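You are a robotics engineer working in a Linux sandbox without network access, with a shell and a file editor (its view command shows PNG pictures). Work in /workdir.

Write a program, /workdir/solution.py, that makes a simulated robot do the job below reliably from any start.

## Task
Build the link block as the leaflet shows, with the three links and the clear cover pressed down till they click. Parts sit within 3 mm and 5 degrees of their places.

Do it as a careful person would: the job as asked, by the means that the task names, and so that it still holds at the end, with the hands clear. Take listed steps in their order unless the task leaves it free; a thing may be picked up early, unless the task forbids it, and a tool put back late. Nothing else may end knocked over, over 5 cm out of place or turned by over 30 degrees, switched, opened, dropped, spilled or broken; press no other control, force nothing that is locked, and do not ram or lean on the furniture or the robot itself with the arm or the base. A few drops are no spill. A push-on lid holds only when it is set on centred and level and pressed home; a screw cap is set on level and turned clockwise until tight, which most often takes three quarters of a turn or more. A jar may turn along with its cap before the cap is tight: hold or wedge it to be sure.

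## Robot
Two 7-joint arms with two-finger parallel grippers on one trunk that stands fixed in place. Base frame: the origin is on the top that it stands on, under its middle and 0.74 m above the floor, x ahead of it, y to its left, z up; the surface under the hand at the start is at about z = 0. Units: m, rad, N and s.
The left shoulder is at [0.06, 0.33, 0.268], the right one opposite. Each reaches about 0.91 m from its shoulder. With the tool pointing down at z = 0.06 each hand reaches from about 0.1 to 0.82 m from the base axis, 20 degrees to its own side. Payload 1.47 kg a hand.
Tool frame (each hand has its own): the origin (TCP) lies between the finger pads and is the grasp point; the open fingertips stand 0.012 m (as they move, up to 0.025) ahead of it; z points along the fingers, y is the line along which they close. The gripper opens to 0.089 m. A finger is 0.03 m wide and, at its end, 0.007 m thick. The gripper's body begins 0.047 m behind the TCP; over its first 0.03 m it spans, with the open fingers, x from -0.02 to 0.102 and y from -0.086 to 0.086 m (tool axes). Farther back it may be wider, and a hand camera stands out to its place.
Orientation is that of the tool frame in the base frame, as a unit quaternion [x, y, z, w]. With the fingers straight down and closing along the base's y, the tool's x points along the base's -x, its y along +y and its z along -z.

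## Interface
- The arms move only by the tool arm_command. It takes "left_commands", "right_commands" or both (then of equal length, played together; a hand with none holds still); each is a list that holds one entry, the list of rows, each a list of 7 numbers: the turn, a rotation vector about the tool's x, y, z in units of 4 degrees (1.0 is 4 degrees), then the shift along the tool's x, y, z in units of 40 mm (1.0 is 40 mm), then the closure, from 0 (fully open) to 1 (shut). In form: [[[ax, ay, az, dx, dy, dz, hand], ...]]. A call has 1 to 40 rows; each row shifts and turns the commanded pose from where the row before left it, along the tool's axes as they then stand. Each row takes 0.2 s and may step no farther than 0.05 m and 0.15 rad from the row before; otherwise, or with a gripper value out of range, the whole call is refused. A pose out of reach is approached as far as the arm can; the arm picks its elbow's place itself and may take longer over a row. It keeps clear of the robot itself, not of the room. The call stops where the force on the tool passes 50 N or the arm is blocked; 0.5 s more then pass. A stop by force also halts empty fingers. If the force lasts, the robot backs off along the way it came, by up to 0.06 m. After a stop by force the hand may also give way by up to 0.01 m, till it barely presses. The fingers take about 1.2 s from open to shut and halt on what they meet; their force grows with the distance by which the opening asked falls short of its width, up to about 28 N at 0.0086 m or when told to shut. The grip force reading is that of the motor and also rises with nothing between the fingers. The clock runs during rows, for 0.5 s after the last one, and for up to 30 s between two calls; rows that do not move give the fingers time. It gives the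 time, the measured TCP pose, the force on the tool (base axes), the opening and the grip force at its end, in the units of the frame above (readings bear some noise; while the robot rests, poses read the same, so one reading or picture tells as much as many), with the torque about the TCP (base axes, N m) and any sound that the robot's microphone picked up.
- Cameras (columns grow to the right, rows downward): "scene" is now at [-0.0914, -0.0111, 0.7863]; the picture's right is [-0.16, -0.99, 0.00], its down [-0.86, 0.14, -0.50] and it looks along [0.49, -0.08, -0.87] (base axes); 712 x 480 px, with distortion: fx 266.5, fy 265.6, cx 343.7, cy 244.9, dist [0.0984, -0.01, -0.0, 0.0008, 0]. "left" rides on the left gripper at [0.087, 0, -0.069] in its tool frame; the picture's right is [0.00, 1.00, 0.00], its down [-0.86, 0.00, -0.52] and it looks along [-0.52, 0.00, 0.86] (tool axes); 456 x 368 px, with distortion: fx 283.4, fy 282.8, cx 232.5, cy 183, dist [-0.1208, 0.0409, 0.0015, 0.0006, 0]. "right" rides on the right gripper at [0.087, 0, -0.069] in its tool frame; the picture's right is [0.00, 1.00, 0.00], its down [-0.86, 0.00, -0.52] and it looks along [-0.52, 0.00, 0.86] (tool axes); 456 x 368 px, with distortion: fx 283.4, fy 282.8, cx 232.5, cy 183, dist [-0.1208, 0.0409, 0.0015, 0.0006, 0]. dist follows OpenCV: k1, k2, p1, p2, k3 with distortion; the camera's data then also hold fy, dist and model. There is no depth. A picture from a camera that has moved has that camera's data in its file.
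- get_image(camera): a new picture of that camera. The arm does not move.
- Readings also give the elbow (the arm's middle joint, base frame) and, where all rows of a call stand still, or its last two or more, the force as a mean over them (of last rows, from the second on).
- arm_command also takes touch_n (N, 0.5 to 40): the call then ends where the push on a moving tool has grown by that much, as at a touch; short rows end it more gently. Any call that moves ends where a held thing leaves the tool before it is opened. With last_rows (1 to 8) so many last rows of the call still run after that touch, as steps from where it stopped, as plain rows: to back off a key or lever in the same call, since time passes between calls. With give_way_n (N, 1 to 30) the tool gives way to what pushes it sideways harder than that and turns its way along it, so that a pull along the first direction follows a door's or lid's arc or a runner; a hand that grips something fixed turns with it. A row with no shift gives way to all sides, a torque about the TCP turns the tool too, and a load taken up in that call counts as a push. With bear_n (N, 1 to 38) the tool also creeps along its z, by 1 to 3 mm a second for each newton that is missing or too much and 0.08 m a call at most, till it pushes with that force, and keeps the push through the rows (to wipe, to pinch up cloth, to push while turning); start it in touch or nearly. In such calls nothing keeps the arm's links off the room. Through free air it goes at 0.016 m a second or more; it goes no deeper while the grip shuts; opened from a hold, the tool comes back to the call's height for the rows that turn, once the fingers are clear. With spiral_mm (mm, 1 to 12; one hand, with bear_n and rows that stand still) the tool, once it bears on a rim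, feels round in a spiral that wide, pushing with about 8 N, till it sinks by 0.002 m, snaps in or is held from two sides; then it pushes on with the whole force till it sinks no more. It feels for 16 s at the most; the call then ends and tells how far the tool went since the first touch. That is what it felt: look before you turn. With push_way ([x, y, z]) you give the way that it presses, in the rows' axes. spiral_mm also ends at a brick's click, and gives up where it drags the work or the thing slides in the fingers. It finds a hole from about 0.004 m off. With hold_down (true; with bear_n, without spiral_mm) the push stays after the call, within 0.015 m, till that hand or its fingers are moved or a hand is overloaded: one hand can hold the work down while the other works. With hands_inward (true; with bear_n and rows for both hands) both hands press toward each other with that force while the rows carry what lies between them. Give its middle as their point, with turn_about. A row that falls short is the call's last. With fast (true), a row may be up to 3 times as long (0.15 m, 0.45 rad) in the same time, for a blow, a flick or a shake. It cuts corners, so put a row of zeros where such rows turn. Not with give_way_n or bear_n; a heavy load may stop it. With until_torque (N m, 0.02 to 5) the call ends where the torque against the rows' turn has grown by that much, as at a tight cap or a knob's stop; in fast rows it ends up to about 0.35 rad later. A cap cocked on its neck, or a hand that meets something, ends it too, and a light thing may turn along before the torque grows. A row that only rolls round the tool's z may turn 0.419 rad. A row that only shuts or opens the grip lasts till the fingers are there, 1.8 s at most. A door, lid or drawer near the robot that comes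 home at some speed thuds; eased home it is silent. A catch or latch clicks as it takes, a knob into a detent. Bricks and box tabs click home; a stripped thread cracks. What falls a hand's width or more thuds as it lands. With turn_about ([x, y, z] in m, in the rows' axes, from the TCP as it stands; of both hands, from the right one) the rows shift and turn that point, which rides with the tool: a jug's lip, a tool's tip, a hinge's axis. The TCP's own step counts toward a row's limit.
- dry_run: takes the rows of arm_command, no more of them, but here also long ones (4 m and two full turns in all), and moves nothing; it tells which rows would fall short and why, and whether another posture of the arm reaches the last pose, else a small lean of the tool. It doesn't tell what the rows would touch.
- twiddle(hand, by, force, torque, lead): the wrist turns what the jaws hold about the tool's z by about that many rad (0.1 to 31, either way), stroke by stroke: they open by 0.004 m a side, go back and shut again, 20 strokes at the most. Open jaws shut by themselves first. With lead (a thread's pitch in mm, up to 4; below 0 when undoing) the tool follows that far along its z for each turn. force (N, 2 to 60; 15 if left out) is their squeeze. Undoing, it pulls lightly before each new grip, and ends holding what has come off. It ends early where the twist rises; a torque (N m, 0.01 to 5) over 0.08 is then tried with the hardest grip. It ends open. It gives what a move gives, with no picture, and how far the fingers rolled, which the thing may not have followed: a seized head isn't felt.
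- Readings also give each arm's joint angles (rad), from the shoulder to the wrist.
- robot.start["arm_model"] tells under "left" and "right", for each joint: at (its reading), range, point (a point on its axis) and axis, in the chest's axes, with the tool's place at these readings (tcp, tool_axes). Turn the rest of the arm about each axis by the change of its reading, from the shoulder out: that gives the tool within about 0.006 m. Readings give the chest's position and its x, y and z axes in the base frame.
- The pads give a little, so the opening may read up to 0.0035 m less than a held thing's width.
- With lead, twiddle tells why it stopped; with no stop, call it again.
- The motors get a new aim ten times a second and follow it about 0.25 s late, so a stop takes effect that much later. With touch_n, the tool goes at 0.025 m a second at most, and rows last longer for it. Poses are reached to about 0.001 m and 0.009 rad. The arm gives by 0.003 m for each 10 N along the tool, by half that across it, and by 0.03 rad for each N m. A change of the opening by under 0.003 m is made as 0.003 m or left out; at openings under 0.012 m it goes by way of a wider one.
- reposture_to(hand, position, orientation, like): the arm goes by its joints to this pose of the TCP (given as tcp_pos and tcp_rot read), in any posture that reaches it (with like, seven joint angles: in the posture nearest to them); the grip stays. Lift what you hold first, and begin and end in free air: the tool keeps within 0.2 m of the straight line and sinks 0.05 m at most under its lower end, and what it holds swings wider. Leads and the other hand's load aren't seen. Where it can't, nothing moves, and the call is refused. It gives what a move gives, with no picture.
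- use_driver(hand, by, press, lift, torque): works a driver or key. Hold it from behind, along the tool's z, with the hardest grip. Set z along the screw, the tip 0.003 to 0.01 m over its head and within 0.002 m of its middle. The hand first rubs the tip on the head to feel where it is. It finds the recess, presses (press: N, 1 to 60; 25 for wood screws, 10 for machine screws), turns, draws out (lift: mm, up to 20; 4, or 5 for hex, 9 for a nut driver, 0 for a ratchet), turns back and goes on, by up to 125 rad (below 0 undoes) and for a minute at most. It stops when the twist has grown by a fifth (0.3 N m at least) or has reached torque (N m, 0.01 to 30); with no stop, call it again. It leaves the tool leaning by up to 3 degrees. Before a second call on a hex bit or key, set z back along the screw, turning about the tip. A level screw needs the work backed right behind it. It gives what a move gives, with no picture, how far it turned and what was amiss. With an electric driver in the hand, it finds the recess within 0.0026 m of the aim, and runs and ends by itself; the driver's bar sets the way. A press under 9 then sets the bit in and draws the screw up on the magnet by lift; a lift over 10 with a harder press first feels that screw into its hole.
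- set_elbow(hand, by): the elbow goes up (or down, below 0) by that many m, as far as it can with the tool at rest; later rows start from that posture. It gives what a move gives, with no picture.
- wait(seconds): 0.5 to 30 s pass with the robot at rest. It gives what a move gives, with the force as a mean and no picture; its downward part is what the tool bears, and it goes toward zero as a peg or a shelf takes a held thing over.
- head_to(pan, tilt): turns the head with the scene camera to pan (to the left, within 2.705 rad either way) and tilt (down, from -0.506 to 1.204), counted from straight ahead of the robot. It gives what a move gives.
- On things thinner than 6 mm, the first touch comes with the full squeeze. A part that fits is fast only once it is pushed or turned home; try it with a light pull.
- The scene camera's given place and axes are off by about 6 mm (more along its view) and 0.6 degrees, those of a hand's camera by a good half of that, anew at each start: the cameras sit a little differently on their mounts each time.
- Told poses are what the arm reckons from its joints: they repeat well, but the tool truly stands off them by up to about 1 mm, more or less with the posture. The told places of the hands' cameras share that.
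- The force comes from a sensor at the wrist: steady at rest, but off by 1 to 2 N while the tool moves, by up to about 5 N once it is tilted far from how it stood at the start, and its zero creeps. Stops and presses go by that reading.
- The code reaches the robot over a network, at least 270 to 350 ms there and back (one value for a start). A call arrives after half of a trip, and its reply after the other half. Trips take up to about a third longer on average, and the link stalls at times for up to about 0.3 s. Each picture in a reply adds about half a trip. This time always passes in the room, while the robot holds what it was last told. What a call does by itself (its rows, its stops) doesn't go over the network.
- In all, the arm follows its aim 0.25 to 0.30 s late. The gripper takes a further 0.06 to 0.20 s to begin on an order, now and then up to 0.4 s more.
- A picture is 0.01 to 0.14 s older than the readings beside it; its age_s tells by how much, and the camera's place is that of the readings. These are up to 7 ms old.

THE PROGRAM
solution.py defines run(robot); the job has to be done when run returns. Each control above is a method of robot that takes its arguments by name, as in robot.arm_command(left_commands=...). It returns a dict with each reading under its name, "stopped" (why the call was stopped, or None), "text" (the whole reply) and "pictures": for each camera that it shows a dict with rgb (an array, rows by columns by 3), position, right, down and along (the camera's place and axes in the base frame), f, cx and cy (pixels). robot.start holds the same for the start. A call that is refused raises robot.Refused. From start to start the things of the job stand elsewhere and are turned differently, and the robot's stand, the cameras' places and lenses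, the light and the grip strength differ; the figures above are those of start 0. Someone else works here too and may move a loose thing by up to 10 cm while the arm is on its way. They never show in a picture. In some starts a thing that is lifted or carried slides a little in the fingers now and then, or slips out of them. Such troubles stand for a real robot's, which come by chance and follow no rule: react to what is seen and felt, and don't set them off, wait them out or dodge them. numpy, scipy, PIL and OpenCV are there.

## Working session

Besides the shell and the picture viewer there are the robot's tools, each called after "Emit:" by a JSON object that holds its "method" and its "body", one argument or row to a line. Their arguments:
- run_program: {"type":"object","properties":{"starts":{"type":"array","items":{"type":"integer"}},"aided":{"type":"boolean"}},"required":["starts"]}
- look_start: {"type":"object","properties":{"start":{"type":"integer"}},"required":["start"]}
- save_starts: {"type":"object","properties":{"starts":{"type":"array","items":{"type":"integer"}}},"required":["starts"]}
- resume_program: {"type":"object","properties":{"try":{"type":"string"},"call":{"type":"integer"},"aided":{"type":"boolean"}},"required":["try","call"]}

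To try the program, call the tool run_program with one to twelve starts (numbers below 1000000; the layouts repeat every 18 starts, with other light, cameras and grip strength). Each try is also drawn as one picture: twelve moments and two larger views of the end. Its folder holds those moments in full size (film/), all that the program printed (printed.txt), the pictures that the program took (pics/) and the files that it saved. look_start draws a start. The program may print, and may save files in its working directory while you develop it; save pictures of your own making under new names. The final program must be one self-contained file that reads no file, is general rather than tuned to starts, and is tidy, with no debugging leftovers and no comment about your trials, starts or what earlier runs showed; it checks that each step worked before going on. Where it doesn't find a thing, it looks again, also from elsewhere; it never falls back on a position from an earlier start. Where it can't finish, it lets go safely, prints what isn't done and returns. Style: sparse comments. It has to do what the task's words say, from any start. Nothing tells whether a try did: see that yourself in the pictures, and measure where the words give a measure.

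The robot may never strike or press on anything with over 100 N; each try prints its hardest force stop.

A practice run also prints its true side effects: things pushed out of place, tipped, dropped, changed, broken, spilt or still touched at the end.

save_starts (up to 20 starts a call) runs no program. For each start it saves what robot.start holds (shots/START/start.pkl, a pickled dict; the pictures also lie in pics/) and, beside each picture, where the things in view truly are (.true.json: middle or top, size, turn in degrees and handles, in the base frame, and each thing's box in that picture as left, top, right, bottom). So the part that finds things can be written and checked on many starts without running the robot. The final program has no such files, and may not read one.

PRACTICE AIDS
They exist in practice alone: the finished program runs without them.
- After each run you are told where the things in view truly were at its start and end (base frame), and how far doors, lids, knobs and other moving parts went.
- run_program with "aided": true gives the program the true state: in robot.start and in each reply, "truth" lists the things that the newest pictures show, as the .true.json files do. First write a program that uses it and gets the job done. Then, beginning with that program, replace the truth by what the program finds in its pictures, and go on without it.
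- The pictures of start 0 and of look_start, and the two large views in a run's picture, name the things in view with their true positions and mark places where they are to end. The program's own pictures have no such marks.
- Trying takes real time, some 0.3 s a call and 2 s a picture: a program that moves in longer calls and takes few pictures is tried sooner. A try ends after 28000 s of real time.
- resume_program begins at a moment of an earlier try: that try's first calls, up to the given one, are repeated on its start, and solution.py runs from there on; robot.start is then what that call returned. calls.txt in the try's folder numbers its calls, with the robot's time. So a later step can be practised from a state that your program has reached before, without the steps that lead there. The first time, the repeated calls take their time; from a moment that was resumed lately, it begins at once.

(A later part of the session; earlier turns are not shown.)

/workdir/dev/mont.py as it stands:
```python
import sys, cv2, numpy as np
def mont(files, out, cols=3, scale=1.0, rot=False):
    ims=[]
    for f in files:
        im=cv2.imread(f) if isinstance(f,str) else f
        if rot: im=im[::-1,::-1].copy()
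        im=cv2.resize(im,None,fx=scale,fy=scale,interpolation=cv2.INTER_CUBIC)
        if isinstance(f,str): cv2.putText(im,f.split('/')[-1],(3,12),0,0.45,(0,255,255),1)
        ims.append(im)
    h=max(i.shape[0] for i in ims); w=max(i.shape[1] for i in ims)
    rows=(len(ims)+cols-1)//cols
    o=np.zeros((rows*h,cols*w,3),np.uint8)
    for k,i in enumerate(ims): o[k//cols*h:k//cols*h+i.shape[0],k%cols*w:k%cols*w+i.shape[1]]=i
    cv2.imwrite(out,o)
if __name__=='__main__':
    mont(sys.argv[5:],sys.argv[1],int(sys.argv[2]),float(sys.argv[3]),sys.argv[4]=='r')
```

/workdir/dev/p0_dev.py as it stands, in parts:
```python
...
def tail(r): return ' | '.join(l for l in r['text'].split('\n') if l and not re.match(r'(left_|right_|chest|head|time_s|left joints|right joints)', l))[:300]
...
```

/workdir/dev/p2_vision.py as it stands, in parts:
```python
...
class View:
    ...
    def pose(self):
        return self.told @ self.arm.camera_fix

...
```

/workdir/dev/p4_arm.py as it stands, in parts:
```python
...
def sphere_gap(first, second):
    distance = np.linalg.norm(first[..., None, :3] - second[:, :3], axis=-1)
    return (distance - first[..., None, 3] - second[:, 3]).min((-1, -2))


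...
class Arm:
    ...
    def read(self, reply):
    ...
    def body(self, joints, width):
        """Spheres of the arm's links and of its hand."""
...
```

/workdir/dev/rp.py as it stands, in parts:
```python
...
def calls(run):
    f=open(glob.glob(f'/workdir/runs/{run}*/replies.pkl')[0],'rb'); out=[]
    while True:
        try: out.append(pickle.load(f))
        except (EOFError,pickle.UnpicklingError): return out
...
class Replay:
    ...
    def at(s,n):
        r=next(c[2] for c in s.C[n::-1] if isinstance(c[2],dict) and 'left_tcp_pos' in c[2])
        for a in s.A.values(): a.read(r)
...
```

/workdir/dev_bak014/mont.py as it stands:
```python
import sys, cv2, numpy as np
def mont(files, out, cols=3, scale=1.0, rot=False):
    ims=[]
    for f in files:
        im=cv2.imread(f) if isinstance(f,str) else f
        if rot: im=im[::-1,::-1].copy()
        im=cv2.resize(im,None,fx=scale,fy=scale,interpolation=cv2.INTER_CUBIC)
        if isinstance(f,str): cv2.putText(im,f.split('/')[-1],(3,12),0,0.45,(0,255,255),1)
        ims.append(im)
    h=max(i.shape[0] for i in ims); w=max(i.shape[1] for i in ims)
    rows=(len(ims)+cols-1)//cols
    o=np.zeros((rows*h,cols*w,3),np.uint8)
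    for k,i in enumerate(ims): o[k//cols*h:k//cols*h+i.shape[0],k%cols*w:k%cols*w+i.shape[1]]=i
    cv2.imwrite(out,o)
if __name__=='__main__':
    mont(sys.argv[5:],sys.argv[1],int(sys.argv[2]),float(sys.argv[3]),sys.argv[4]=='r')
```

```bash
cd /workdir; cat > dev/t_k.py <<'E'
exec(open('/workdir/dev/rp.py').read().split("if __name__")[0])
ok=[];bad=[]
for run in sorted(glob.glob('/workdir/runs/01[45]*')):
    C=calls(run.split('/')[-1]); last=C[0][2]
    for i,(name,kw,r) in enumerate(C):
        if name=='reposture_to':
            h=kw['hand']; a=np.array(last[h+'_joint angles']); b=np.array(kw['like'])
            if isinstance(r,str): bad.append((run[-2:],i,h,a,b,r,last[h+'_tcp_pos'],kw['position']))
            else: ok.append((h,a,b,np.array(r[h+'_joint angles'])))
        if isinstance(r,dict) and 'left_tcp_pos' in r: last=r
        if isinstance(r,dict) and 'out of reach' in r.get('text',''): print(run[-2:],i,tail(r)[50:200])
print(len(ok),len(bad))
np.set_printoptions(precision=2)
for b in bad: print(*b[:5],b[5][-60:],np.round(b[6],2),np.round(b[7],2))
A=np.array([o[2] for o in ok]); print(A.min(0),A.max(0)); print('dev',np.percentile([abs(o[2]-o[3]).max() for o in ok],[50,90,99,100]))
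E
python dev/t_k.py
```

```text
56 171 rm can: row 7 (row 7: the arm would meet the robot's body; short by 0.005 m and 0.0 rad)
65 122 rm can: row 7 (row 7: the arm would meet the robot's body; short by 0.005 m and 0.0 rad)
67 116 rm can: row 11 (row 11: the arm would meet the other arm; short by 0.009 m and 0.052 rad)
67 117 rm can: row 1 (row 1: the arm would meet the other arm; short by 0.008 m and 0.052 rad)
67 119 rm can: row 1 (row 1: the arm would meet the other arm; short by 0.009 m and 0.052 rad)
67 120 rm can: row 1 (row 1: the arm would meet the other arm; short by 0.009 m and 0.052 rad)
67 124 rm can: row 2 (row 2: the arm would meet the other arm; short by 0.011 m and 0.0 rad)
67 125 rm can: row 1 (row 1: the arm would meet the other arm; short by 0.029 m and 0.0 rad)
201 265
48 126 left [ 0.34 -0.08  0.42  2.13 -1.47  0.18 -0.47] [-0.03 -0.67  0.45  2.72 -2.83 -1.07  1.78] it found no way there; nothing moved [ 0.47 -0.11  0.36] [0.17 0.23 0.18]
48 135 left [-0.03 -0.49  0.53  2.84 -2.79 -0.76  1.76] [ 0.44 -0.35  0.28  2.65 -1.39  0.07  1.02] it found no way there; nothing moved [0.17 0.23 0.1 ] [ 0.37 -0.    0.22]
48 137 left [ 0.01 -0.64  0.45  2.75 -2.83 -1.    1.77] [ 0.44 -0.43  0.24  2.6  -1.41 -0.05  1.02] it found no way there; nothing moved [0.17 0.23 0.16] [ 0.37 -0.02  0.29]
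48 139 left [ 0.08 -0.69  0.35  2.61 -2.9  -1.2   1.84] [ 0.45 -0.26  0.21  2.26 -1.44 -0.08  1.03] it found no way there; nothing moved [0.17 0.23 0.22] [ 0.43 -0.08  0.4 ]
48 141 left [ 0.05 -0.71  0.33  2.45 -2.93 -1.38  1.83] [ 0.48 -0.26  0.18  2.18 -1.47 -0.16  1.07] it found no way there; nothing moved [0.17 0.23 0.28] [ 0.42 -0.1   0.45]
48 143 left [ 0.05 -0.69  0.3   2.27 -2.96 -1.54  1.85] [ 0.47 -0.25  0.17  2.09 -1.48 -0.24  1.06] it found no way there; nothing moved [0.17 0.23 0.34] [ 0.42 -0.11  0.5 ]
48 144 left [ 0.05 -0.69  0.3   2.27 -2.96 -1.54  1.85] [ 0.32 -0.66  0.19  2.29 -1.35 -0.   -0.02] it found no way there; nothing moved [0.17 0.23 0.34] [0.42 0.02 0.58]
48 145 left [ 0.05 -0.69  0.3   2.27 -2.96 -1.54  1.85] [ 0.07 -0.75  0.04  2.32 -1.5   0.11 -0.36] it found no way there; nothing moved [0.17 0.23 0.34] [0.49 0.22 0.6 ]
48 146 left [ 0.05 -0.69  0.3   2.27 -2.96 -1.54  1.85] [-0.21 -0.71  0.16  2.36 -1.56 -0.05  1.8 ] it found no way there; nothing moved [0.17 0.23 0.34] [0.51 0.25 0.54]
48 147 left [ 0.05 -0.69  0.3   2.27 -2.96 -1.54  1.85] [ 0.4  -0.62  0.2   2.27 -1.54 -0.07  1.65] it found no way there; nothing moved [0.17 0.23 0.34] [ 0.39 -0.02  0.55]
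48 148 left [ 0.05 -0.69  0.3   2.27 -2.96 -1.54  1.85] [ 0.02 -0.83  0.15  2.39 -1.53 -0.05  1.22] it found no way there; nothing moved [0.17 0.23 0.34] [0.45 0.16 0.58]
48 149 left [ 0.05 -0.69  0.3   2.27 -2.96 -1.54  1.85] [-0.27 -0.59  0.08  2.25 -1.51 -0.07 -0.22] it found no way there; nothing moved [0.17 0.23 0.34] [0.54 0.32 0.56]
48 150 left [ 0.05 -0.69  0.3   2.27 -2.96 -1.54  1.85] [-0.32 -0.58  0.11  2.25 -1.5  -0.07  2.12] it found no way there; nothing moved [0.17 0.23 0.34] [0.54 0.33 0.56]
48 151 left [ 0.05 -0.69  0.3   2.27 -2.96 -1.54  1.85] [-0.27 -0.59  0.08  2.25 -1.51 -0.07 -0.22] it found no way there; nothing moved [0.17 0.23 0.34] [0.54 0.32 0.56]
48 152 left [ 0.05 -0.69  0.3   2.27 -2.96 -1.54  1.85] [-0.32 -0.58  0.11  2.25 -1.5  -0.07  0.55] it found no way there; nothing moved [0.17 0.23 0.34] [0.54 0.33 0.56]
48 164 left [ 0.05 -0.69  0.3   2.27 -2.96 -1.54  1.85] [ 0.48 -0.26  0.17  2.09 -1.48 -0.24  1.07] it found no way there; nothing moved [0.17 0.23 0.34] [ 0.41 -0.11  0.49]
48 165 left [ 0.05 -0.69  0.3   2.27 -2.96 -1.54  1.85] [ 0.49 -0.4   0.17  2.05 -1.44  0.03 -0.47] it found no way there; nothing moved [0.17 0.23 0.34] [ 0.43 -0.06  0.59]
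48 166 left [ 0.05 -0.69  0.3   2.27 -2.96 -1.54  1.85] [ 0.03 -0.67  0.29  2.27 -1.43  0.08  2.3 ] it found no way there; nothing moved [0.17 0.23 0.34] [0.48 0.1  0.57]
48 167 left [ 0.05 -0.69  0.3   2.27 -2.96 -1.54  1.85] [ 0.01 -0.8   0.17  2.42 -1.54 -0.08  1.41] it found no way there; nothing moved [0.17 0.23 0.34] [0.46 0.15 0.54]
48 168 left [ 0.05 -0.69  0.3   2.27 -2.96 -1.54  1.85] [ 0.45 -0.49  0.19  2.18 -1.49 -0.18  1.08] it found no way there; nothing moved [0.17 0.23 0.34] [ 0.38 -0.07  0.55]
48 169 left [ 0.05 -0.69  0.3   2.27 -2.96 -1.54  1.85] [ 0.12 -0.75  0.18  2.36 -1.42 -0.1   0.73] it found no way there; nothing moved [0.17 0.23 0.34] [0.44 0.09 0.57]
48 170 left [ 0.05 -0.69  0.3   2.27 -2.96 -1.54  1.85] [-0.27 -0.59  0.08  2.25 -1.51 -0.07 -0.22] it found no way there; nothing moved [0.17 0.23 0.34] [0.54 0.32 0.56]
48 171 left [ 0.05 -0.69  0.3   2.27 -2.96 -1.54  1.85] [-0.32 -0.58  0.11  2.25 -1.5  -0.07  2.12] it found no way there; nothing moved [0.17 0.23 0.34] [0.54 0.33 0.56]
48 172 left [ 0.05 -0.69  0.3   2.27 -2.96 -1.54  1.85] [-0.27 -0.59  0.08  2.25 -1.51 -0.07 -0.22] it found no way there; nothing moved [0.17 0.23 0.34] [0.54 0.32 0.56]
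48 173 left [ 0.05 -0.69  0.3   2.27 -2.96 -1.54  1.85] [-0.32 -0.58  0.11  2.25 -1.5  -0.07  0.55] it found no way there; nothing moved [0.17 0.23 0.34] [0.55 0.33 0.56]
48 186 left [ 0.05 -0.69  0.3   2.27 -2.96 -1.54  1.85] [ 0.48 -0.26  0.17  2.09 -1.48 -0.24  1.07] it found no way there; nothing moved [0.17 0.23 0.34] [ 0.41 -0.11  0.49]
48 187 left [ 0.05 -0.69  0.3   2.27 -2.96 -1.54  1.85] [ 0.47 -0.52  0.13  2.18 -1.4   0.   -0.23] it found no way there; nothing moved [0.17 0.23 0.34] [ 0.42 -0.02  0.58]
48 188 left [ 0.05 -0.69  0.3   2.27 -2.96 -1.54  1.85] [ 0.34 -0.72 -0.02  2.29 -1.55  0.11 -0.45] it found no way there; nothing moved [0.17 0.23 0.34] [0.46 0.15 0.6 ]
48 189 left [ 0.05 -0.69  0.3   2.27 -2.96 -1.54  1.85] [-0.06 -0.76  0.14  2.4  -1.57 -0.06  1.63] it found no way there; nothing moved [0.17 0.23 0.34] [0.48 0.2  0.54]
48 190 left [ 0.05 -0.69  0.3   2.27 -2.96 -1.54  1.85] [ 0.47 -0.56  0.15  2.23 -1.55 -0.14  1.39] it found no way there; nothing moved [0.17 0.23 0.34] [ 0.38 -0.05  0.55]
48 191 left [ 0.05 -0.69  0.3   2.27 -2.96 -1.54  1.85] [ 0.1  -0.8   0.15  2.39 -1.49 -0.08  1.  ] it found no way there; nothing moved [0.17 0.23 0.34] [0.44 0.12 0.57]
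48 192 left [ 0.05 -0.69  0.3   2.27 -2.96 -1.54  1.85] [-0.27 -0.59  0.08  2.25 -1.51 -0.07 -0.22] it found no way there; nothing moved [0.17 0.23 0.34] [0.54 0.32 0.56]
48 193 left [ 0.05 -0.69  0.3   2.27 -2.96 -1.54  1.85] [-0.32 -0.58  0.11  2.25 -1.5  -0.07  2.12] it found no way there; nothing moved [0.17 0.23 0.34] [0.54 0.33 0.56]
48 194 left [ 0.05 -0.69  0.3   2.27 -2.96 -1.54  1.85] [-0.27 -0.59  0.08  2.25 -1.51 -0.07 -0.22] it found no way there; nothing moved [0.17 0.23 0.34] [0.54 0.32 0.56]
48 195 left [ 0.05 -0.69  0.3   2.27 -2.96 -1.54  1.85] [-0.32 -0.58  0.11  2.25 -1.5  -0.07  0.55] it found no way there; nothing moved [0.17 0.23 0.34] [0.54 0.33 0.56]
48 208 left [ 0.05 -0.69  0.3   2.27 -2.95 -1.54  1.85] [ 0.48 -0.26  0.17  2.09 -1.48 -0.24  1.07] it found no way there; nothing moved [0.17 0.23 0.34] [ 0.41 -0.11  0.5 ]
48 209 left [ 0.05 -0.69  0.3   2.27 -2.95 -1.54  1.85] [ 0.32 -0.66  0.19  2.29 -1.35 -0.   -0.02] it found no way there; nothing moved [0.17 0.23 0.34] [0.42 0.02 0.58]
48 210 left [ 0.05 -0.69  0.3   2.27 -2.95 -1.54  1.85] [ 0.07 -0.75  0.04  2.32 -1.5   0.11 -0.36] it found no way there; nothing moved [0.17 0.23 0.34] [0.49 0.23 0.6 ]
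48 211 left [ 0.05 -0.69  0.3   2.27 -2.95 -1.54  1.85] [-0.21 -0.71  0.16  2.36 -1.56 -0.05  1.8 ] it found no way there; nothing moved [0.17 0.23 0.34] [0.51 0.25 0.54]
48 212 left [ 0.05 -0.69  0.3   2.27 -2.95 -1.54  1.85] [ 0.4  -0.62  0.2   2.27 -1.54 -0.07  1.65] it found no way there; nothing moved [0.17 0.23 0.34] [ 0.39 -0.02  0.55]
48 213 left [ 0.05 -0.69  0.3   2.27 -2.95 -1.54  1.85] [ 0.02 -0.83  0.15  2.39 -1.53 -0.05  1.22] it found no way there; nothing moved [0.17 0.23 0.34] [0.45 0.16 0.58]
48 214 left [ 0.05 -0.69  0.3   2.27 -2.95 -1.54  1.85] [-0.27 -0.59  0.08  2.25 -1.51 -0.07 -0.22] it found no way there; nothing moved [0.17 0.23 0.34] [0.54 0.32 0.56]
48 215 left [ 0.05 -0.69  0.3   2.27 -2.95 -1.54  1.85] [-0.32 -0.58  0.11  2.25 -1.49 -0.07  2.12] it found no way there; nothing moved [0.17 0.23 0.34] [0.54 0.33 0.56]
48 216 left [ 0.05 -0.69  0.3   2.27 -2.95 -1.54  1.85] [-0.27 -0.59  0.08  2.25 -1.51 -0.07 -0.22] it found no way there; nothing moved [0.17 0.23 0.34] [0.54 0.32 0.56]
48 217 left [ 0.05 -0.69  0.3   2.27 -2.95 -1.54  1.85] [-0.32 -0.58  0.11  2.25 -1.49 -0.07  0.55] it found no way there; nothing moved [0.17 0.23 0.34] [0.55 0.33 0.56]
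48 229 left [ 0.05 -0.69  0.3   2.27 -2.95 -1.54  1.85] [ 0.47 -0.26  0.17  2.09 -1.48 -0.24  1.07] it found no way there; nothing moved [0.17 0.23 0.34] [ 0.41 -0.11  0.5 ]
48 230 left [ 0.05 -0.69  0.3   2.27 -2.95 -1.54  1.85] [ 0.49 -0.4   0.17  2.05 -1.44  0.03 -0.47] it found no way there; nothing moved [0.17 0.23 0.34] [ 0.43 -0.06  0.59]
48 231 left [ 0.05 -0.69  0.3   2.27 -2.95 -1.54  1.85] [ 0.03 -0.67  0.29  2.27 -1.43  0.08  2.3 ] it found no way there; nothing moved [0.17 0.23 0.34] [0.48 0.1  0.57]
48 232 left [ 0.05 -0.69  0.3   2.27 -2.95 -1.54  1.85] [ 0.01 -0.8   0.17  2.42 -1.54 -0.08  1.4 ] it found no way there; nothing moved [0.17 0.23 0.34] [0.46 0.15 0.54]
48 233 left [ 0.05 -0.69  0.3   2.27 -2.95 -1.54  1.85] [ 0.44 -0.49  0.19  2.18 -1.49 -0.18  1.08] it found no way there; nothing moved [0.17 0.23 0.34] [ 0.38 -0.07  0.55]
48 234 left [ 0.05 -0.69  0.3   2.27 -2.95 -1.54  1.85] [ 0.12 -0.75  0.18  2.36 -1.42 -0.1   0.73] it found no way there; nothing moved [0.17 0.23 0.34] [0.44 0.09 0.57]
48 235 left [ 0.05 -0.69  0.3   2.27 -2.95 -1.54  1.85] [-0.27 -0.59  0.08  2.25 -1.51 -0.07 -0.22] it found no way there; nothing moved [0.17 0.23 0.34] [0.54 0.32 0.56]
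48 236 left [ 0.05 -0.69  0.3   2.27 -2.95 -1.54  1.85] [-0.32 -0.58  0.11  2.25 -1.49 -0.07  2.12] it found no way there; nothing moved [0.17 0.23 0.34] [0.55 0.33 0.56]
48 237 left [ 0.05 -0.69  0.3   2.27 -2.95 -1.54  1.85] [-0.27 -0.59  0.08  2.25 -1.51 -0.07 -0.22] it found no way there; nothing moved [0.17 0.23 0.34] [0.54 0.32 0.56]
48 238 left [ 0.05 -0.69  0.3   2.27 -2.95 -1.54  1.85] [-0.32 -0.58  0.11  2.25 -1.49 -0.07  0.55] it found no way there; nothing moved [0.17 0.23 0.34] [0.55 0.33 0.56]
48 251 left [ 0.05 -0.69  0.3   2.27 -2.95 -1.54  1.84] [ 0.47 -0.26  0.17  2.09 -1.48 -0.24  1.07] it found no way there; nothing moved [0.17 0.23 0.34] [ 0.41 -0.11  0.49]
48 252 left [ 0.05 -0.69  0.3   2.27 -2.95 -1.54  1.84] [ 0.47 -0.52  0.13  2.18 -1.4   0.   -0.23] it found no way there; nothing moved [0.17 0.23 0.34] [ 0.42 -0.02  0.58]
48 253 left [ 0.05 -0.69  0.3   2.27 -2.95 -1.54  1.84] [ 0.34 -0.72 -0.02  2.29 -1.55  0.11 -0.45] it found no way there; nothing moved [0.17 0.23 0.34] [0.46 0.15 0.6 ]
48 254 left [ 0.05 -0.69  0.3   2.27 -2.95 -1.54  1.84] [-0.06 -0.76  0.14  2.4  -1.57 -0.06  1.63] it found no way there; nothing moved [0.17 0.23 0.34] [0.48 0.2  0.54]
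48 255 left [ 0.05 -0.69  0.3   2.27 -2.95 -1.54  1.84] [ 0.47 -0.56  0.16  2.23 -1.55 -0.14  1.39] it found no way there; nothing moved [0.17 0.23 0.34] [ 0.38 -0.05  0.55]
48 256 left [ 0.05 -0.69  0.3   2.27 -2.95 -1.54  1.84] [ 0.1  -0.8   0.15  2.39 -1.49 -0.08  1.  ] it found no way there; nothing moved [0.17 0.23 0.34] [0.44 0.12 0.57]
48 257 left [ 0.05 -0.69  0.3   2.27 -2.95 -1.54  1.84] [-0.27 -0.59  0.08  2.25 -1.51 -0.07 -0.22] it found no way there; nothing moved [0.17 0.23 0.34] [0.54 0.32 0.56]
48 258 left [ 0.05 -0.69  0.3   2.27 -2.95 -1.54  1.84] [-0.32 -0.58  0.11  2.25 -1.49 -0.07  2.12] it found no way there; nothing moved [0.17 0.23 0.34] [0.55 0.33 0.56]
48 259 left [ 0.05 -0.69  0.3   2.27 -2.95 -1.54  1.84] [-0.27 -0.59  0.08  2.25 -1.51 -0.07 -0.22] it found no way there; nothing moved [0.17 0.23 0.34] [0.54 0.32 0.56]
48 260 left [ 0.05 -0.69  0.3   2.27 -2.95 -1.54  1.84] [-0.32 -0.58  0.11  2.25 -1.49 -0.07  0.55] it found no way there; nothing moved [0.17 0.23 0.34] [0.55 0.33 0.56]
48 272 left [ 0.05 -0.69  0.3   2.27 -2.95 -1.54  1.84] [ 0.47 -0.26  0.17  2.09 -1.48 -0.24  1.07] it found no way there; nothing moved [0.17 0.23 0.34] [ 0.41 -0.11  0.49]
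48 273 left [ 0.05 -0.69  0.3   2.27 -2.95 -1.54  1.84] [ 0.32 -0.66  0.19  2.29 -1.35 -0.   -0.02] it found no way there; nothing moved [0.17 0.23 0.34] [0.42 0.02 0.58]
48 274 left [ 0.05 -0.69  0.3   2.27 -2.95 -1.54  1.84] [ 0.07 -0.75  0.05  2.32 -1.5   0.11 -0.36] it found no way there; nothing moved [0.17 0.23 0.34] [0.49 0.23 0.6 ]
48 275 left [ 0.05 -0.69  0.3   2.27 -2.95 -1.54  1.84] [-0.21 -0.71  0.16  2.36 -1.56 -0.05  1.8 ] it found no way there; nothing moved [0.17 0.23 0.34] [0.51 0.25 0.54]
48 276 left [ 0.05 -0.69  0.3   2.27 -2.95 -1.54  1.84] [ 0.4  -0.62  0.2   2.27 -1.54 -0.07  1.65] it found no way there; nothing moved [0.17 0.23 0.34] [ 0.39 -0.02  0.55]
48 277 left [ 0.05 -0.69  0.3   2.27 -2.95 -1.54  1.84] [ 0.01 -0.83  0.15  2.39 -1.53 -0.05  1.22] it found no way there; nothing moved [0.17 0.23 0.34] [0.45 0.16 0.58]
48 278 left [ 0.05 -0.69  0.3   2.27 -2.95 -1.54  1.84] [-0.27 -0.59  0.08  2.25 -1.51 -0.07 -0.22] it found no way there; nothing moved [0.17 0.23 0.34] [0.54 0.32 0.56]
48 279 left [ 0.05 -0.69  0.3   2.27 -2.95 -1.54  1.84] [-0.32 -0.58  0.11  2.25 -1.49 -0.07  2.12] it found no way there; nothing moved [0.17 0.23 0.34] [0.55 0.33 0.56]
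48 280 left [ 0.05 -0.69  0.3   2.27 -2.95 -1.54  1.84] [-0.27 -0.59  0.08  2.25 -1.51 -0.07 -0.22] it found no way there; nothing moved [0.17 0.23 0.34] [0.54 0.32 0.56]
48 281 left [ 0.05 -0.69  0.3   2.27 -2.95 -1.54  1.84] [-0.32 -0.58  0.11  2.25 -1.49 -0.07  0.55] it found no way there; nothing moved [0.17 0.23 0.34] [0.55 0.33 0.56]
48 295 left [ 0.05 -0.69  0.3   2.27 -2.95 -1.54  1.84] [ 0.47 -0.26  0.17  2.09 -1.48 -0.24  1.06] it found no way there; nothing moved [0.17 0.23 0.34] [ 0.41 -0.11  0.5 ]
48 296 left [ 0.05 -0.69  0.3   2.27 -2.95 -1.54  1.84] [-0.27 -0.59  0.08  2.25 -1.51 -0.07 -0.22] it found no way there; nothing moved [0.17 0.23 0.34] [0.54 0.33 0.56]
48 297 left [ 0.05 -0.69  0.3   2.27 -2.95 -1.54  1.84] [-0.32 -0.58  0.11  2.25 -1.49 -0.07  2.12] it found no way there; nothing moved [0.17 0.23 0.34] [0.55 0.33 0.56]
48 298 left [ 0.05 -0.69  0.3   2.27 -2.95 -1.54  1.84] [-0.28 -0.59  0.08  2.25 -1.51 -0.07 -0.22] it found no way there; nothing moved [0.17 0.23 0.34] [0.54 0.33 0.56]
48 299 left [ 0.05 -0.69  0.3   2.27 -2.95 -1.54  1.84] [-0.32 -0.58  0.11  2.25 -1.49 -0.07  0.55] it found no way there; nothing moved [0.17 0.23 0.34] [0.55 0.33 0.56]
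56 111 left [ 0.8  -0.72 -0.91  2.85 -0.3   1.3  -2.45] [ 2.28  0.58 -1.22  1.95  0.37  1.52  2.67] it found no way there; nothing moved [0.22 0.3  0.11] [ 0.2  -0.03  0.14]
56 112 left [ 0.8  -0.72 -0.91  2.85 -0.3   1.3  -2.45] [ 2.34  0.5  -1.3   1.87  0.29  1.65  2.7 ] it found no way there; nothing moved [0.22 0.3  0.11] [ 0.2  -0.03  0.2 ]
56 114 left [ 0.75 -0.42  0.03  2.05  0.01  1.45  0.17] [ 2.91  0.31 -1.75  2.24  0.17  1.48  2.82] it found no way there; nothing moved [0.32 0.07 0.37] [0.17 0.05 0.17]
< truncated lines 93-191 >
...7] it found no way there; nothing moved [ 0.4  -0.33  0.35] [ 0.5  -0.66  0.47]
64 414 right [ 0.09 -0.24 -0.69  2.23 -2.26 -1.19  1.24] [-0.37 -0.35 -0.33  2.13 -1.12  0.18 -0.57] it found no way there; nothing moved [ 0.4  -0.33  0.35] [ 0.49 -0.68  0.51]
64 415 right [ 0.09 -0.24 -0.69  2.23 -2.26 -1.19  1.24] [-0.37 -0.35 -0.33  2.18 -1.12  0.14 -0.57] it found no way there; nothing moved [ 0.4  -0.33  0.35] [ 0.5  -0.67  0.49]
64 416 right [ 0.09 -0.24 -0.69  2.23 -2.26 -1.19  1.24] [-0.35 -0.36 -0.35  2.23 -1.13  0.1   0.23] it found no way there; nothing moved [ 0.4  -0.33  0.35] [ 0.5  -0.66  0.47]
64 417 right [ 0.09 -0.24 -0.69  2.23 -2.26 -1.19  1.24] [-0.35 -0.35 -0.35  2.13 -1.13  0.18  0.23] it found no way there; nothing moved [ 0.4  -0.33  0.35] [ 0.5  -0.68  0.51]
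64 418 right [ 0.09 -0.24 -0.69  2.23 -2.26 -1.19  1.24] [-0.35 -0.35 -0.35  2.18 -1.13  0.14  0.23] it found no way there; nothing moved [ 0.4  -0.33  0.35] [ 0.5  -0.67  0.49]
64 419 right [ 0.09 -0.24 -0.69  2.23 -2.26 -1.19  1.24] [ 0.43 -0.1  -0.37  2.24 -1.46  0.2   1.89] it found no way there; nothing moved [ 0.4  -0.33  0.35] [ 0.63 -0.27  0.3 ]
64 420 right [ 0.09 -0.24 -0.69  2.23 -2.26 -1.19  1.24] [ 0.44 -0.18 -0.36  2.13 -1.47  0.37  1.78] it found no way there; nothing moved [ 0.4  -0.33  0.35] [ 0.65 -0.31  0.41]
64 421 right [ 0.09 -0.24 -0.69  2.23 -2.26 -1.19  1.24] [ 0.27 -0.1  -0.21  2.24 -1.46  0.21  1.89] it found no way there; nothing moved [ 0.4  -0.33  0.35] [ 0.63 -0.27  0.31]
64 423 right [ 0.09 -0.24 -0.69  2.23 -2.26 -1.19  1.24] [-0.32 -0.36 -0.37  2.23 -1.14  0.1  -0.23] it found no way there; nothing moved [ 0.4  -0.33  0.35] [ 0.5  -0.65  0.47]
64 424 right [ 0.09 -0.24 -0.69  2.23 -2.26 -1.19  1.24] [-0.32 -0.35 -0.37  2.13 -1.14  0.18 -0.23] it found no way there; nothing moved [ 0.4  -0.33  0.35] [ 0.5  -0.68  0.51]
64 425 right [ 0.09 -0.24 -0.69  2.23 -2.26 -1.19  1.24] [-0.32 -0.35 -0.37  2.18 -1.14  0.14 -0.23] it found no way there; nothing moved [ 0.4  -0.33  0.35] [ 0.5  -0.67  0.49]
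64 426 right [ 0.09 -0.24 -0.69  2.23 -2.26 -1.19  1.24] [-0.3  -0.36 -0.39  2.23 -1.15  0.1   1.82] it found no way there; nothing moved [ 0.4  -0.33  0.35] [ 0.51 -0.65  0.47]
64 427 right [ 0.09 -0.24 -0.69  2.23 -2.26 -1.19  1.24] [-0.3  -0.35 -0.38  2.13 -1.15  0.18  1.81] it found no way there; nothing moved [ 0.4  -0.33  0.35] [ 0.5  -0.68  0.51]
64 428 right [ 0.09 -0.24 -0.69  2.23 -2.26 -1.19  1.24] [-0.3  -0.35 -0.39  2.18 -1.15  0.14  1.82] it found no way there; nothing moved [ 0.4  -0.33  0.35] [ 0.5  -0.66  0.49]
64 429 right [ 0.09 -0.24 -0.69  2.23 -2.26 -1.19  1.24] [-0.37 -0.36 -0.33  2.23 -1.12  0.1  -0.57] it found no way there; nothing moved [ 0.4  -0.33  0.35] [ 0.5  -0.66  0.47]
64 430 right [ 0.09 -0.24 -0.69  2.23 -2.26 -1.19  1.24] [-0.37 -0.35 -0.33  2.13 -1.12  0.18 -0.57] it found no way there; nothing moved [ 0.4  -0.33  0.35] [ 0.49 -0.68  0.51]
64 431 right [ 0.09 -0.24 -0.69  2.23 -2.26 -1.19  1.24] [-0.37 -0.35 -0.33  2.18 -1.12  0.14 -0.57] it found no way there; nothing moved [ 0.4  -0.33  0.35] [ 0.5  -0.67  0.49]
64 432 right [ 0.09 -0.24 -0.69  2.23 -2.26 -1.19  1.24] [-0.35 -0.36 -0.35  2.23 -1.13  0.1   0.23] it found no way there; nothing moved [ 0.4  -0.33  0.35] [ 0.5  -0.66  0.47]
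64 433 right [ 0.09 -0.24 -0.69  2.23 -2.26 -1.19  1.24] [-0.35 -0.35 -0.35  2.13 -1.13  0.18  0.23] it found no way there; nothing moved [ 0.4  -0.33  0.35] [ 0.5  -0.68  0.51]
64 434 right [ 0.09 -0.24 -0.69  2.23 -2.26 -1.19  1.24] [-0.35 -0.35 -0.35  2.18 -1.13  0.14  0.23] it found no way there; nothing moved [ 0.4  -0.33  0.35] [ 0.5  -0.67  0.49]
64 435 right [ 0.09 -0.24 -0.69  2.23 -2.26 -1.19  1.24] [-0.32 -0.36 -0.37  2.23 -1.14  0.1  -0.23] it found no way there; nothing moved [ 0.4  -0.33  0.35] [ 0.5  -0.65  0.47]
64 436 right [ 0.09 -0.24 -0.69  2.23 -2.26 -1.19  1.24] [-0.32 -0.35 -0.37  2.13 -1.14  0.18 -0.23] it found no way there; nothing moved [ 0.4  -0.33  0.35] [ 0.5  -0.68  0.51]
64 437 right [ 0.09 -0.24 -0.69  2.23 -2.26 -1.19  1.24] [-0.32 -0.35 -0.37  2.18 -1.14  0.14 -0.23] it found no way there; nothing moved [ 0.4  -0.33  0.35] [ 0.5  -0.67  0.49]
64 438 right [ 0.09 -0.24 -0.69  2.23 -2.26 -1.19  1.24] [-0.3  -0.36 -0.39  2.23 -1.15  0.1   1.82] it found no way there; nothing moved [ 0.4  -0.33  0.35] [ 0.51 -0.65  0.47]
64 439 right [ 0.09 -0.24 -0.69  2.23 -2.26 -1.19  1.24] [-0.3  -0.35 -0.38  2.13 -1.15  0.18  1.81] it found no way there; nothing moved [ 0.4  -0.33  0.35] [ 0.5  -0.68  0.51]
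64 440 right [ 0.09 -0.24 -0.69  2.23 -2.26 -1.19  1.24] [-0.3  -0.35 -0.39  2.18 -1.15  0.14  1.82] it found no way there; nothing moved [ 0.4  -0.33  0.35] [ 0.5  -0.66  0.49]
64 441 right [ 0.09 -0.24 -0.69  2.23 -2.26 -1.19  1.24] [-0.37 -0.36 -0.33  2.23 -1.12  0.1  -0.57] it found no way there; nothing moved [ 0.4  -0.33  0.35] [ 0.5  -0.66  0.47]
64 442 right [ 0.09 -0.24 -0.69  2.23 -2.26 -1.19  1.24] [-0.37 -0.35 -0.33  2.13 -1.12  0.18 -0.57] it found no way there; nothing moved [ 0.4  -0.33  0.35] [ 0.49 -0.68  0.51]
64 443 right [ 0.09 -0.24 -0.69  2.23 -2.26 -1.19  1.24] [-0.37 -0.35 -0.33  2.18 -1.12  0.14 -0.57] it found no way there; nothing moved [ 0.4  -0.33  0.35] [ 0.5  -0.67  0.49]
64 444 right [ 0.09 -0.24 -0.69  2.23 -2.26 -1.19  1.24] [-0.35 -0.36 -0.35  2.23 -1.13  0.1   0.23] it found no way there; nothing moved [ 0.4  -0.33  0.35] [ 0.5  -0.66  0.47]
64 445 right [ 0.09 -0.24 -0.69  2.23 -2.26 -1.19  1.24] [-0.35 -0.35 -0.35  2.13 -1.13  0.18  0.23] it found no way there; nothing moved [ 0.4  -0.33  0.35] [ 0.5  -0.68  0.51]
64 446 right [ 0.09 -0.24 -0.69  2.23 -2.26 -1.19  1.24] [-0.35 -0.35 -0.35  2.18 -1.13  0.14  0.23] it found no way there; nothing moved [ 0.4  -0.33  0.35] [ 0.5  -0.67  0.49]
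64 458 right [ 0.09 -0.24 -0.69  2.23 -2.26 -1.19  1.24] [ 0.34 -0.44 -0.3   2.27 -1.    0.17 -0.33] it found no way there; nothing moved [ 0.4  -0.33  0.35] [ 0.59 -0.3   0.49]
64 459 right [ 0.09 -0.24 -0.69  2.23 -2.26 -1.19  1.24] [ 0.34 -0.42 -0.31  2.17 -1.01  0.25 -0.31] it found no way there; nothing moved [ 0.4  -0.33  0.35] [ 0.6  -0.32  0.52]
64 460 right [ 0.09 -0.24 -0.69  2.23 -2.26 -1.19  1.24] [ 0.34 -0.43 -0.31  2.22 -1.01  0.21 -0.32] it found no way there; nothing moved [ 0.4  -0.33  0.35] [ 0.59 -0.31  0.5 ]
64 461 right [ 0.09 -0.24 -0.69  2.23 -2.26 -1.19  1.24] [ 0.14 -0.5  -0.6   2.25 -1.26  0.29 -0.74] it found no way there; nothing moved [ 0.4  -0.33  0.35] [ 0.53 -0.59  0.48]
64 462 right [ 0.09 -0.24 -0.69  2.23 -2.26 -1.19  1.24] [ 0.15 -0.47 -0.58  2.15 -1.24  0.36 -0.74] it found no way there; nothing moved [ 0.4  -0.33  0.35] [ 0.53 -0.6   0.51]
64 463 right [ 0.09 -0.24 -0.69  2.23 -2.26 -1.19  1.24] [ 0.15 -0.47 -0.6   2.19 -1.25  0.32 -0.74] it found no way there; nothing moved [ 0.4  -0.33  0.35] [ 0.53 -0.6   0.49]
64 464 right [ 0.09 -0.24 -0.69  2.23 -2.26 -1.19  1.24] [-0.26 -0.38 -0.4   2.28 -1.25  0.07  1.39] it found no way there; nothing moved [ 0.4  -0.33  0.35] [ 0.51 -0.62  0.45]
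64 465 right [ 0.09 -0.24 -0.69  2.23 -2.26 -1.19  1.24] [-0.26 -0.38 -0.39  2.19 -1.24  0.15  1.38] it found no way there; nothing moved [ 0.4  -0.33  0.35] [ 0.51 -0.65  0.49]
64 466 right [ 0.09 -0.24 -0.69  2.23 -2.26 -1.19  1.24] [-0.26 -0.38 -0.39  2.24 -1.24  0.11  1.38] it found no way there; nothing moved [ 0.4  -0.33  0.35] [ 0.51 -0.63  0.47]
64 467 right [ 0.09 -0.24 -0.69  2.23 -2.26 -1.19  1.24] [ 0.42 -0.39 -0.3   2.25 -1.19  0.11  1.35] it found no way there; nothing moved [ 0.4  -0.33  0.35] [ 0.59 -0.23  0.48]
64 468 right [ 0.09 -0.24 -0.69  2.23 -2.26 -1.19  1.24] [ 0.42 -0.38 -0.3   2.15 -1.19  0.19  1.33] it found no way there; nothing moved [ 0.4  -0.33  0.35] [ 0.6  -0.26  0.52]
64 469 right [ 0.09 -0.24 -0.69  2.23 -2.26 -1.19  1.24] [ 0.42 -0.39 -0.3   2.2  -1.19  0.15  1.34] it found no way there; nothing moved [ 0.4  -0.33  0.35] [ 0.6  -0.24  0.5 ]
64 470 right [ 0.09 -0.24 -0.69  2.23 -2.26 -1.19  1.24] [-0.19 -0.55 -0.35  2.36 -1.14  0.08  0.69] it found no way there; nothing moved [ 0.4  -0.33  0.35] [ 0.5  -0.56  0.5 ]
64 471 right [ 0.09 -0.24 -0.69  2.23 -2.26 -1.19  1.24] [-0.19 -0.53 -0.35  2.26 -1.14  0.16  0.69] it found no way there; nothing moved [ 0.4  -0.33  0.35] [ 0.5  -0.58  0.53]
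64 472 right [ 0.09 -0.24 -0.69  2.23 -2.26 -1.19  1.24] [-0.19 -0.48 -0.35  2.28 -1.14  0.09  0.69] it found no way there; nothing moved [ 0.4  -0.33  0.35] [ 0.52 -0.57  0.51]
64 473 right [ 0.09 -0.24 -0.69  2.23 -2.26 -1.19  1.24] [ 0.42 -0.04 -0.37  2.27 -1.47  0.14  1.93] it found no way there; nothing moved [ 0.4  -0.33  0.35] [ 0.62 -0.26  0.26]
64 474 right [ 0.09 -0.24 -0.69  2.23 -2.26 -1.19  1.24] [ 0.43 -0.1  -0.37  2.24 -1.46  0.2   1.89] it found no way there; nothing moved [ 0.4  -0.33  0.35] [ 0.63 -0.27  0.3 ]
64 475 right [ 0.09 -0.24 -0.69  2.23 -2.26 -1.19  1.24] [ 0.44 -0.18 -0.36  2.13 -1.47  0.37  1.78] it found no way there; nothing moved [ 0.4  -0.33  0.35] [ 0.65 -0.31  0.41]
64 477 right [ 0.09 -0.24 -0.69  2.23 -2.26 -1.19  1.24] [-0.32 -0.36 -0.37  2.23 -1.14  0.1  -0.23] it found no way there; nothing moved [ 0.4  -0.33  0.35] [ 0.5  -0.65  0.47]
64 478 right [ 0.09 -0.24 -0.69  2.23 -2.26 -1.19  1.24] [-0.32 -0.35 -0.37  2.13 -1.14  0.18 -0.23] it found no way there; nothing moved [ 0.4  -0.33  0.35] [ 0.5  -0.68  0.51]
64 479 right [ 0.09 -0.24 -0.69  2.23 -2.26 -1.19  1.24] [-0.32 -0.35 -0.37  2.18 -1.14  0.14 -0.23] it found no way there; nothing moved [ 0.4  -0.33  0.35] [ 0.5  -0.67  0.49]
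64 480 right [ 0.09 -0.24 -0.69  2.23 -2.26 -1.19  1.24] [-0.3  -0.36 -0.39  2.23 -1.15  0.1   1.81] it found no way there; nothing moved [ 0.4  -0.33  0.35] [ 0.51 -0.65  0.47]
64 481 right [ 0.09 -0.24 -0.69  2.23 -2.26 -1.19  1.24] [-0.3  -0.35 -0.38  2.13 -1.15  0.18  1.81] it found no way there; nothing moved [ 0.4  -0.33  0.35] [ 0.5  -0.68  0.51]
64 482 right [ 0.09 -0.24 -0.69  2.23 -2.26 -1.19  1.24] [-0.3  -0.35 -0.39  2.18 -1.15  0.14  1.81] it found no way there; nothing moved [ 0.4  -0.33  0.35] [ 0.5  -0.66  0.49]
64 483 right [ 0.09 -0.24 -0.69  2.23 -2.26 -1.19  1.24] [-0.37 -0.36 -0.33  2.23 -1.12  0.1  -0.57] it found no way there; nothing moved [ 0.4  -0.33  0.35] [ 0.5  -0.66  0.47]
64 484 right [ 0.09 -0.24 -0.69  2.23 -2.26 -1.19  1.24] [-0.37 -0.35 -0.33  2.13 -1.12  0.18 -0.57] it found no way there; nothing moved [ 0.4  -0.33  0.35] [ 0.49 -0.68  0.51]
64 485 right [ 0.09 -0.24 -0.69  2.23 -2.26 -1.19  1.24] [-0.37 -0.35 -0.33  2.18 -1.12  0.14 -0.57] it found no way there; nothing moved [ 0.4  -0.33  0.35] [ 0.5  -0.67  0.49]
64 486 right [ 0.09 -0.24 -0.69  2.23 -2.26 -1.19  1.24] [-0.35 -0.36 -0.35  2.23 -1.13  0.1   0.23] it found no way there; nothing moved [ 0.4  -0.33  0.35] [ 0.5  -0.66  0.47]
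64 487 right [ 0.09 -0.24 -0.69  2.23 -2.26 -1.19  1.24] [-0.35 -0.35 -0.35  2.13 -1.13  0.18  0.23] it found no way there; nothing moved [ 0.4  -0.33  0.35] [ 0.5  -0.68  0.51]
64 488 right [ 0.09 -0.24 -0.69  2.23 -2.26 -1.19  1.24] [-0.35 -0.35 -0.35  2.18 -1.13  0.14  0.23] it found no way there; nothing moved [ 0.4  -0.33  0.35] [ 0.5  -0.67  0.49]
64 489 right [ 0.09 -0.24 -0.69  2.23 -2.26 -1.19  1.24] [ 0.42 -0.04 -0.37  2.27 -1.47  0.14  1.93] it found no way there; nothing moved [ 0.4  -0.33  0.35] [ 0.62 -0.26  0.26]
64 490 right [ 0.09 -0.24 -0.69  2.23 -2.26 -1.19  1.24] [ 0.43 -0.1  -0.37  2.24 -1.46  0.2   1.89] it found no way there; nothing moved [ 0.4  -0.33  0.35] [ 0.63 -0.27  0.3 ]
64 491 right [ 0.09 -0.24 -0.69  2.23 -2.26 -1.19  1.24] [ 0.44 -0.18 -0.36  2.13 -1.47  0.37  1.78] it found no way there; nothing moved [ 0.4  -0.33  0.35] [ 0.65 -0.31  0.41]
64 493 right [ 0.09 -0.24 -0.69  2.23 -2.26 -1.19  1.24] [-0.32 -0.36 -0.37  2.23 -1.14  0.1  -0.23] it found no way there; nothing moved [ 0.4  -0.33  0.35] [ 0.5  -0.65  0.47]
64 494 right [ 0.09 -0.24 -0.69  2.23 -2.26 -1.19  1.24] [-0.32 -0.35 -0.37  2.13 -1.14  0.18 -0.23] it found no way there; nothing moved [ 0.4  -0.33  0.35] [ 0.5  -0.68  0.51]
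64 495 right [ 0.09 -0.24 -0.69  2.23 -2.26 -1.19  1.24] [-0.32 -0.35 -0.37  2.18 -1.14  0.14 -0.23] it found no way there; nothing moved [ 0.4  -0.33  0.35] [ 0.5  -0.67  0.49]
64 496 right [ 0.09 -0.24 -0.69  2.23 -2.26 -1.19  1.24] [-0.3  -0.36 -0.39  2.23 -1.15  0.1   1.81] it found no way there; nothing moved [ 0.4  -0.33  0.35] [ 0.51 -0.65  0.47]
64 497 right [ 0.09 -0.24 -0.69  2.23 -2.26 -1.19  1.24] [-0.3  -0.35 -0.38  2.13 -1.15  0.18  1.81] it found no way there; nothing moved [ 0.4  -0.33  0.35] [ 0.5  -0.68  0.51]
64 498 right [ 0.09 -0.24 -0.69  2.23 -2.26 -1.19  1.24] [-0.3  -0.35 -0.39  2.18 -1.15  0.14  1.81] it found no way there; nothing moved [ 0.4  -0.33  0.35] [ 0.5  -0.66  0.49]
64 499 right [ 0.09 -0.24 -0.69  2.23 -2.26 -1.19  1.24] [-0.37 -0.36 -0.33  2.23 -1.12  0.1  -0.57] it found no way there; nothing moved [ 0.4  -0.33  0.35] [ 0.5  -0.66  0.47]
64 500 right [ 0.09 -0.24 -0.69  2.23 -2.26 -1.19  1.24] [-0.37 -0.35 -0.33  2.13 -1.12  0.18 -0.57] it found no way there; nothing moved [ 0.4  -0.33  0.35] [ 0.49 -0.68  0.51]
64 501 right [ 0.09 -0.24 -0.69  2.23 -2.26 -1.19  1.24] [-0.37 -0.35 -0.33  2.18 -1.12  0.14 -0.57] it found no way there; nothing moved [ 0.4  -0.33  0.35] [ 0.5  -0.67  0.49]
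64 502 right [ 0.09 -0.24 -0.69  2.23 -2.26 -1.19  1.24] [-0.35 -0.36 -0.35  2.23 -1.13  0.1   0.23] it found no way there; nothing moved [ 0.4  -0.33  0.35] [ 0.5  -0.66  0.47]
64 503 right [ 0.09 -0.24 -0.69  2.23 -2.26 -1.19  1.24] [-0.35 -0.35 -0.35  2.13 -1.13  0.18  0.23] it found no way there; nothing moved [ 0.4  -0.33  0.35] [ 0.5  -0.68  0.51]
64 504 right [ 0.09 -0.24 -0.69  2.23 -2.26 -1.19  1.24] [-0.35 -0.35 -0.35  2.18 -1.13  0.14  0.23] it found no way there; nothing moved [ 0.4  -0.33  0.35] [ 0.5  -0.67  0.49]
64 505 right [ 0.09 -0.24 -0.69  2.23 -2.26 -1.19  1.24] [ 0.42 -0.04 -0.37  2.27 -1.47  0.14  1.93] it found no way there; nothing moved [ 0.4  -0.33  0.35] [ 0.62 -0.26  0.26]
64 506 right [ 0.09 -0.24 -0.69  2.23 -2.26 -1.19  1.24] [ 0.43 -0.1  -0.37  2.24 -1.46  0.2   1.89] it found no way there; nothing moved [ 0.4  -0.33  0.35] [ 0.63 -0.27  0.3 ]
64 507 right [ 0.09 -0.24 -0.69  2.23 -2.26 -1.19  1.24] [ 0.44 -0.18 -0.36  2.13 -1.47  0.37  1.78] it found no way there; nothing moved [ 0.4  -0.33  0.35] [ 0.65 -0.31  0.41]
67 448 right [-0.85 -0.72 -0.35  3.02  0.93  0.97 -2.1 ] [-0.05  0.47  0.53  2.24  2.08 -1.38 -0.36] it found no way there; nothing moved [ 0.3  -0.48  0.17] [ 0.39 -0.41  0.17]
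67 449 right [-0.85 -0.72 -0.35  3.02  0.93  0.97 -2.1 ] [-0.43 -0.05  0.06  2.63  1.47 -0.18 -1.15] it found no way there; nothing moved [ 0.3  -0.48  0.17] [ 0.41 -0.59  0.13]
67 450 right [-0.85 -0.72 -0.35  3.02  0.93  0.97 -2.1 ] [-0.03  0.55  0.51  2.25  2.04 -1.36 -0.27] it found no way there; nothing moved [ 0.3  -0.48  0.17] [ 0.39 -0.41  0.14]
[-1.18 -1.2  -1.52  1.6  -2.79 -1.41 -2.83] [2.61 0.6  1.87 3.05 2.12 1.9  2.79]
dev [0.02 0.05 0.16 0.26]
```

```bash
cd /workdir
cat > dev/t_k.py <<'E'
exec(open('/workdir/dev/rp.py').read().split("if __name__")[0])
np.set_printoptions(precision=0)
for run,ns in (('015_start67',(116,117,121,122,124)),('015_start56',(171,172)),('015_start65',(122,123))):
    R=Replay(run)
    for n in ns:
        R.at(n); a=R.A['left']; links,hand=a.body(a.joints,a.width); tl,th=a.other.body(a.other.joints,a.other.width)
        out=[]
        for c in (a.foot,a.other.foot,(-0.03,0)):
            d=np.linalg.norm(hand[0][:,:2]-c,axis=1)-hand[0][:,3]; i=d.argmin(); out.append('%.0f@%.0f#%d'%(d[i]*1000,hand[0][i,2]*1000,len(d)-i))
            d=np.linalg.norm(links[0][4:,:2]-c,axis=1)-links[0][4:,3]; i=d.argmin(); out.append('(%.0f@%.0f)'%(d[i]*1000,links[0][4+i,2]*1000))
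        print(run,n,a.pose[:3,3]*1000,*out,'hand-links %.0f links-links %.0f'%(sphere_gap(hand,tl[0])[0]*1000,sphere_gap(links,tl[0])[0]*1000),a.other.joints.round(2).tolist())
E
python dev/t_k.py; grep -h -E "^(171|172) " runs/015_start56/log.txt | cut -c1-200;  grep -h -E "^(122|123) " runs/015_start65/log.txt | cut -c1-200
```

```text
015_start67 116 [ 152. -168.  142.] 445@238#4 (362@389) 118@218#2 (130@382) 192@258#3 (129@389) hand-links 86 links-links 37 [-0.59, -0.48, -0.14, 2.23, -0.08, 1.39, 0.52]
015_start67 117 [ 152. -167.  142.] 444@238#4 (361@389) 118@218#2 (131@382) 192@258#3 (130@389) hand-links 87 links-links 38 [-0.59, -0.48, -0.15, 2.23, -0.08, 1.4, 0.52]
015_start67 121 [ 152. -176.   93.] 454@189#4 (371@340) 119@169#2 (124@333) 197@189#4 (139@340) hand-links 113 links-links 47 [-0.59, -0.48, -0.15, 2.23, -0.08, 1.4, 0.52]
015_start67 122 [ 152. -175.   70.] 452@166#4 (369@317) 119@146#2 (125@310) 195@186#3 (138@317) hand-links 130 links-links 57 [-0.59, -0.48, -0.15, 2.23, -0.08, 1.4, 0.52]
015_start67 124 [ 151. -174.  106.] 451@222#3 (368@353) 119@182#2 (125@346) 195@222#3 (135@353) hand-links 104 links-links 42 [-0.59, -0.48, -0.15, 2.23, -0.07, 1.4, 0.52]
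015_start56 171 [168. 288.  61.] 77@98#12 (92@299) 493@67#2 (429@250) 241@171#5 (188@299) hand-links 476 links-links 385 [0.03, -0.61, -0.6, 2.21, -0.34, 1.46, -1.06]
015_start56 172 [168. 288.  61.] 79@97#12 (92@299) 493@67#2 (429@250) 241@171#5 (188@299) hand-links 476 links-links 385 [0.03, -0.61, -0.6, 2.21, -0.34, 1.46, -1.06]
015_start65 122 [146. 402.  60.] 82@50#70 (133@301) 693@97#12 (719@301) 405@50#70 (441@301) hand-links 695 links-links 492 [0.16, -0.67, -0.69, 2.21, -0.4, 1.49, -2.23]
015_start65 123 [146. 402.  60.] 83@50#70 (133@301) 697@96#12 (719@301) 411@50#70 (441@301) hand-links 698 links-links 492 [0.16, -0.67, -0.69, 2.21, -0.4, 1.49, -2.23]
171 arm_command {'left_commands': '7 rows sum [0.0, 0.01, -0.03, -0.01, 0.0, 0.87] c=0.64', 'touch_n': 7} t=426.4 [168.4 287.8  60.9] q[0.82, -0.45, 0.21, 3.05, -0.27, 1.12, -0.37] w=31.8 F[-0.2 -0.6 
172 arm_command {'left_commands': '1 rows sum [0.0, 0.0, 0.0, 0.0, 0.0, 0.0] c=1.00'} t=428.1 [168.3 287.7  61. ] q[0.82, -0.45, 0.21, 3.05, -0.27, 1.12, -0.37] w=16.3 F[-0.4 -0.6 -0.7] 
122 arm_command {'left_commands': '7 rows sum [0.06, 0.04, 0.04, -0.02, -0.01, 0.86] c=0.64', 'touch_n': 7} t=273.3 [145.8 402.2  60. ] q[-0.32, -0.29, -0.25, 2.92, -0.15, 1.17, -0.01] w=32.8 F[-0.4 -
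123 arm_command {'left_commands': '1 rows sum [0.0, 0.0, 0.0, 0.0, 0.0, 0.0] c=1.00'} t=275.0 [145.8 402.2  60. ] q[-0.32, -0.29, -0.25, 2.92, -0.15, 1.17, -0.0] w=15.8 F[-0.1 -0.3  0. ] 
```

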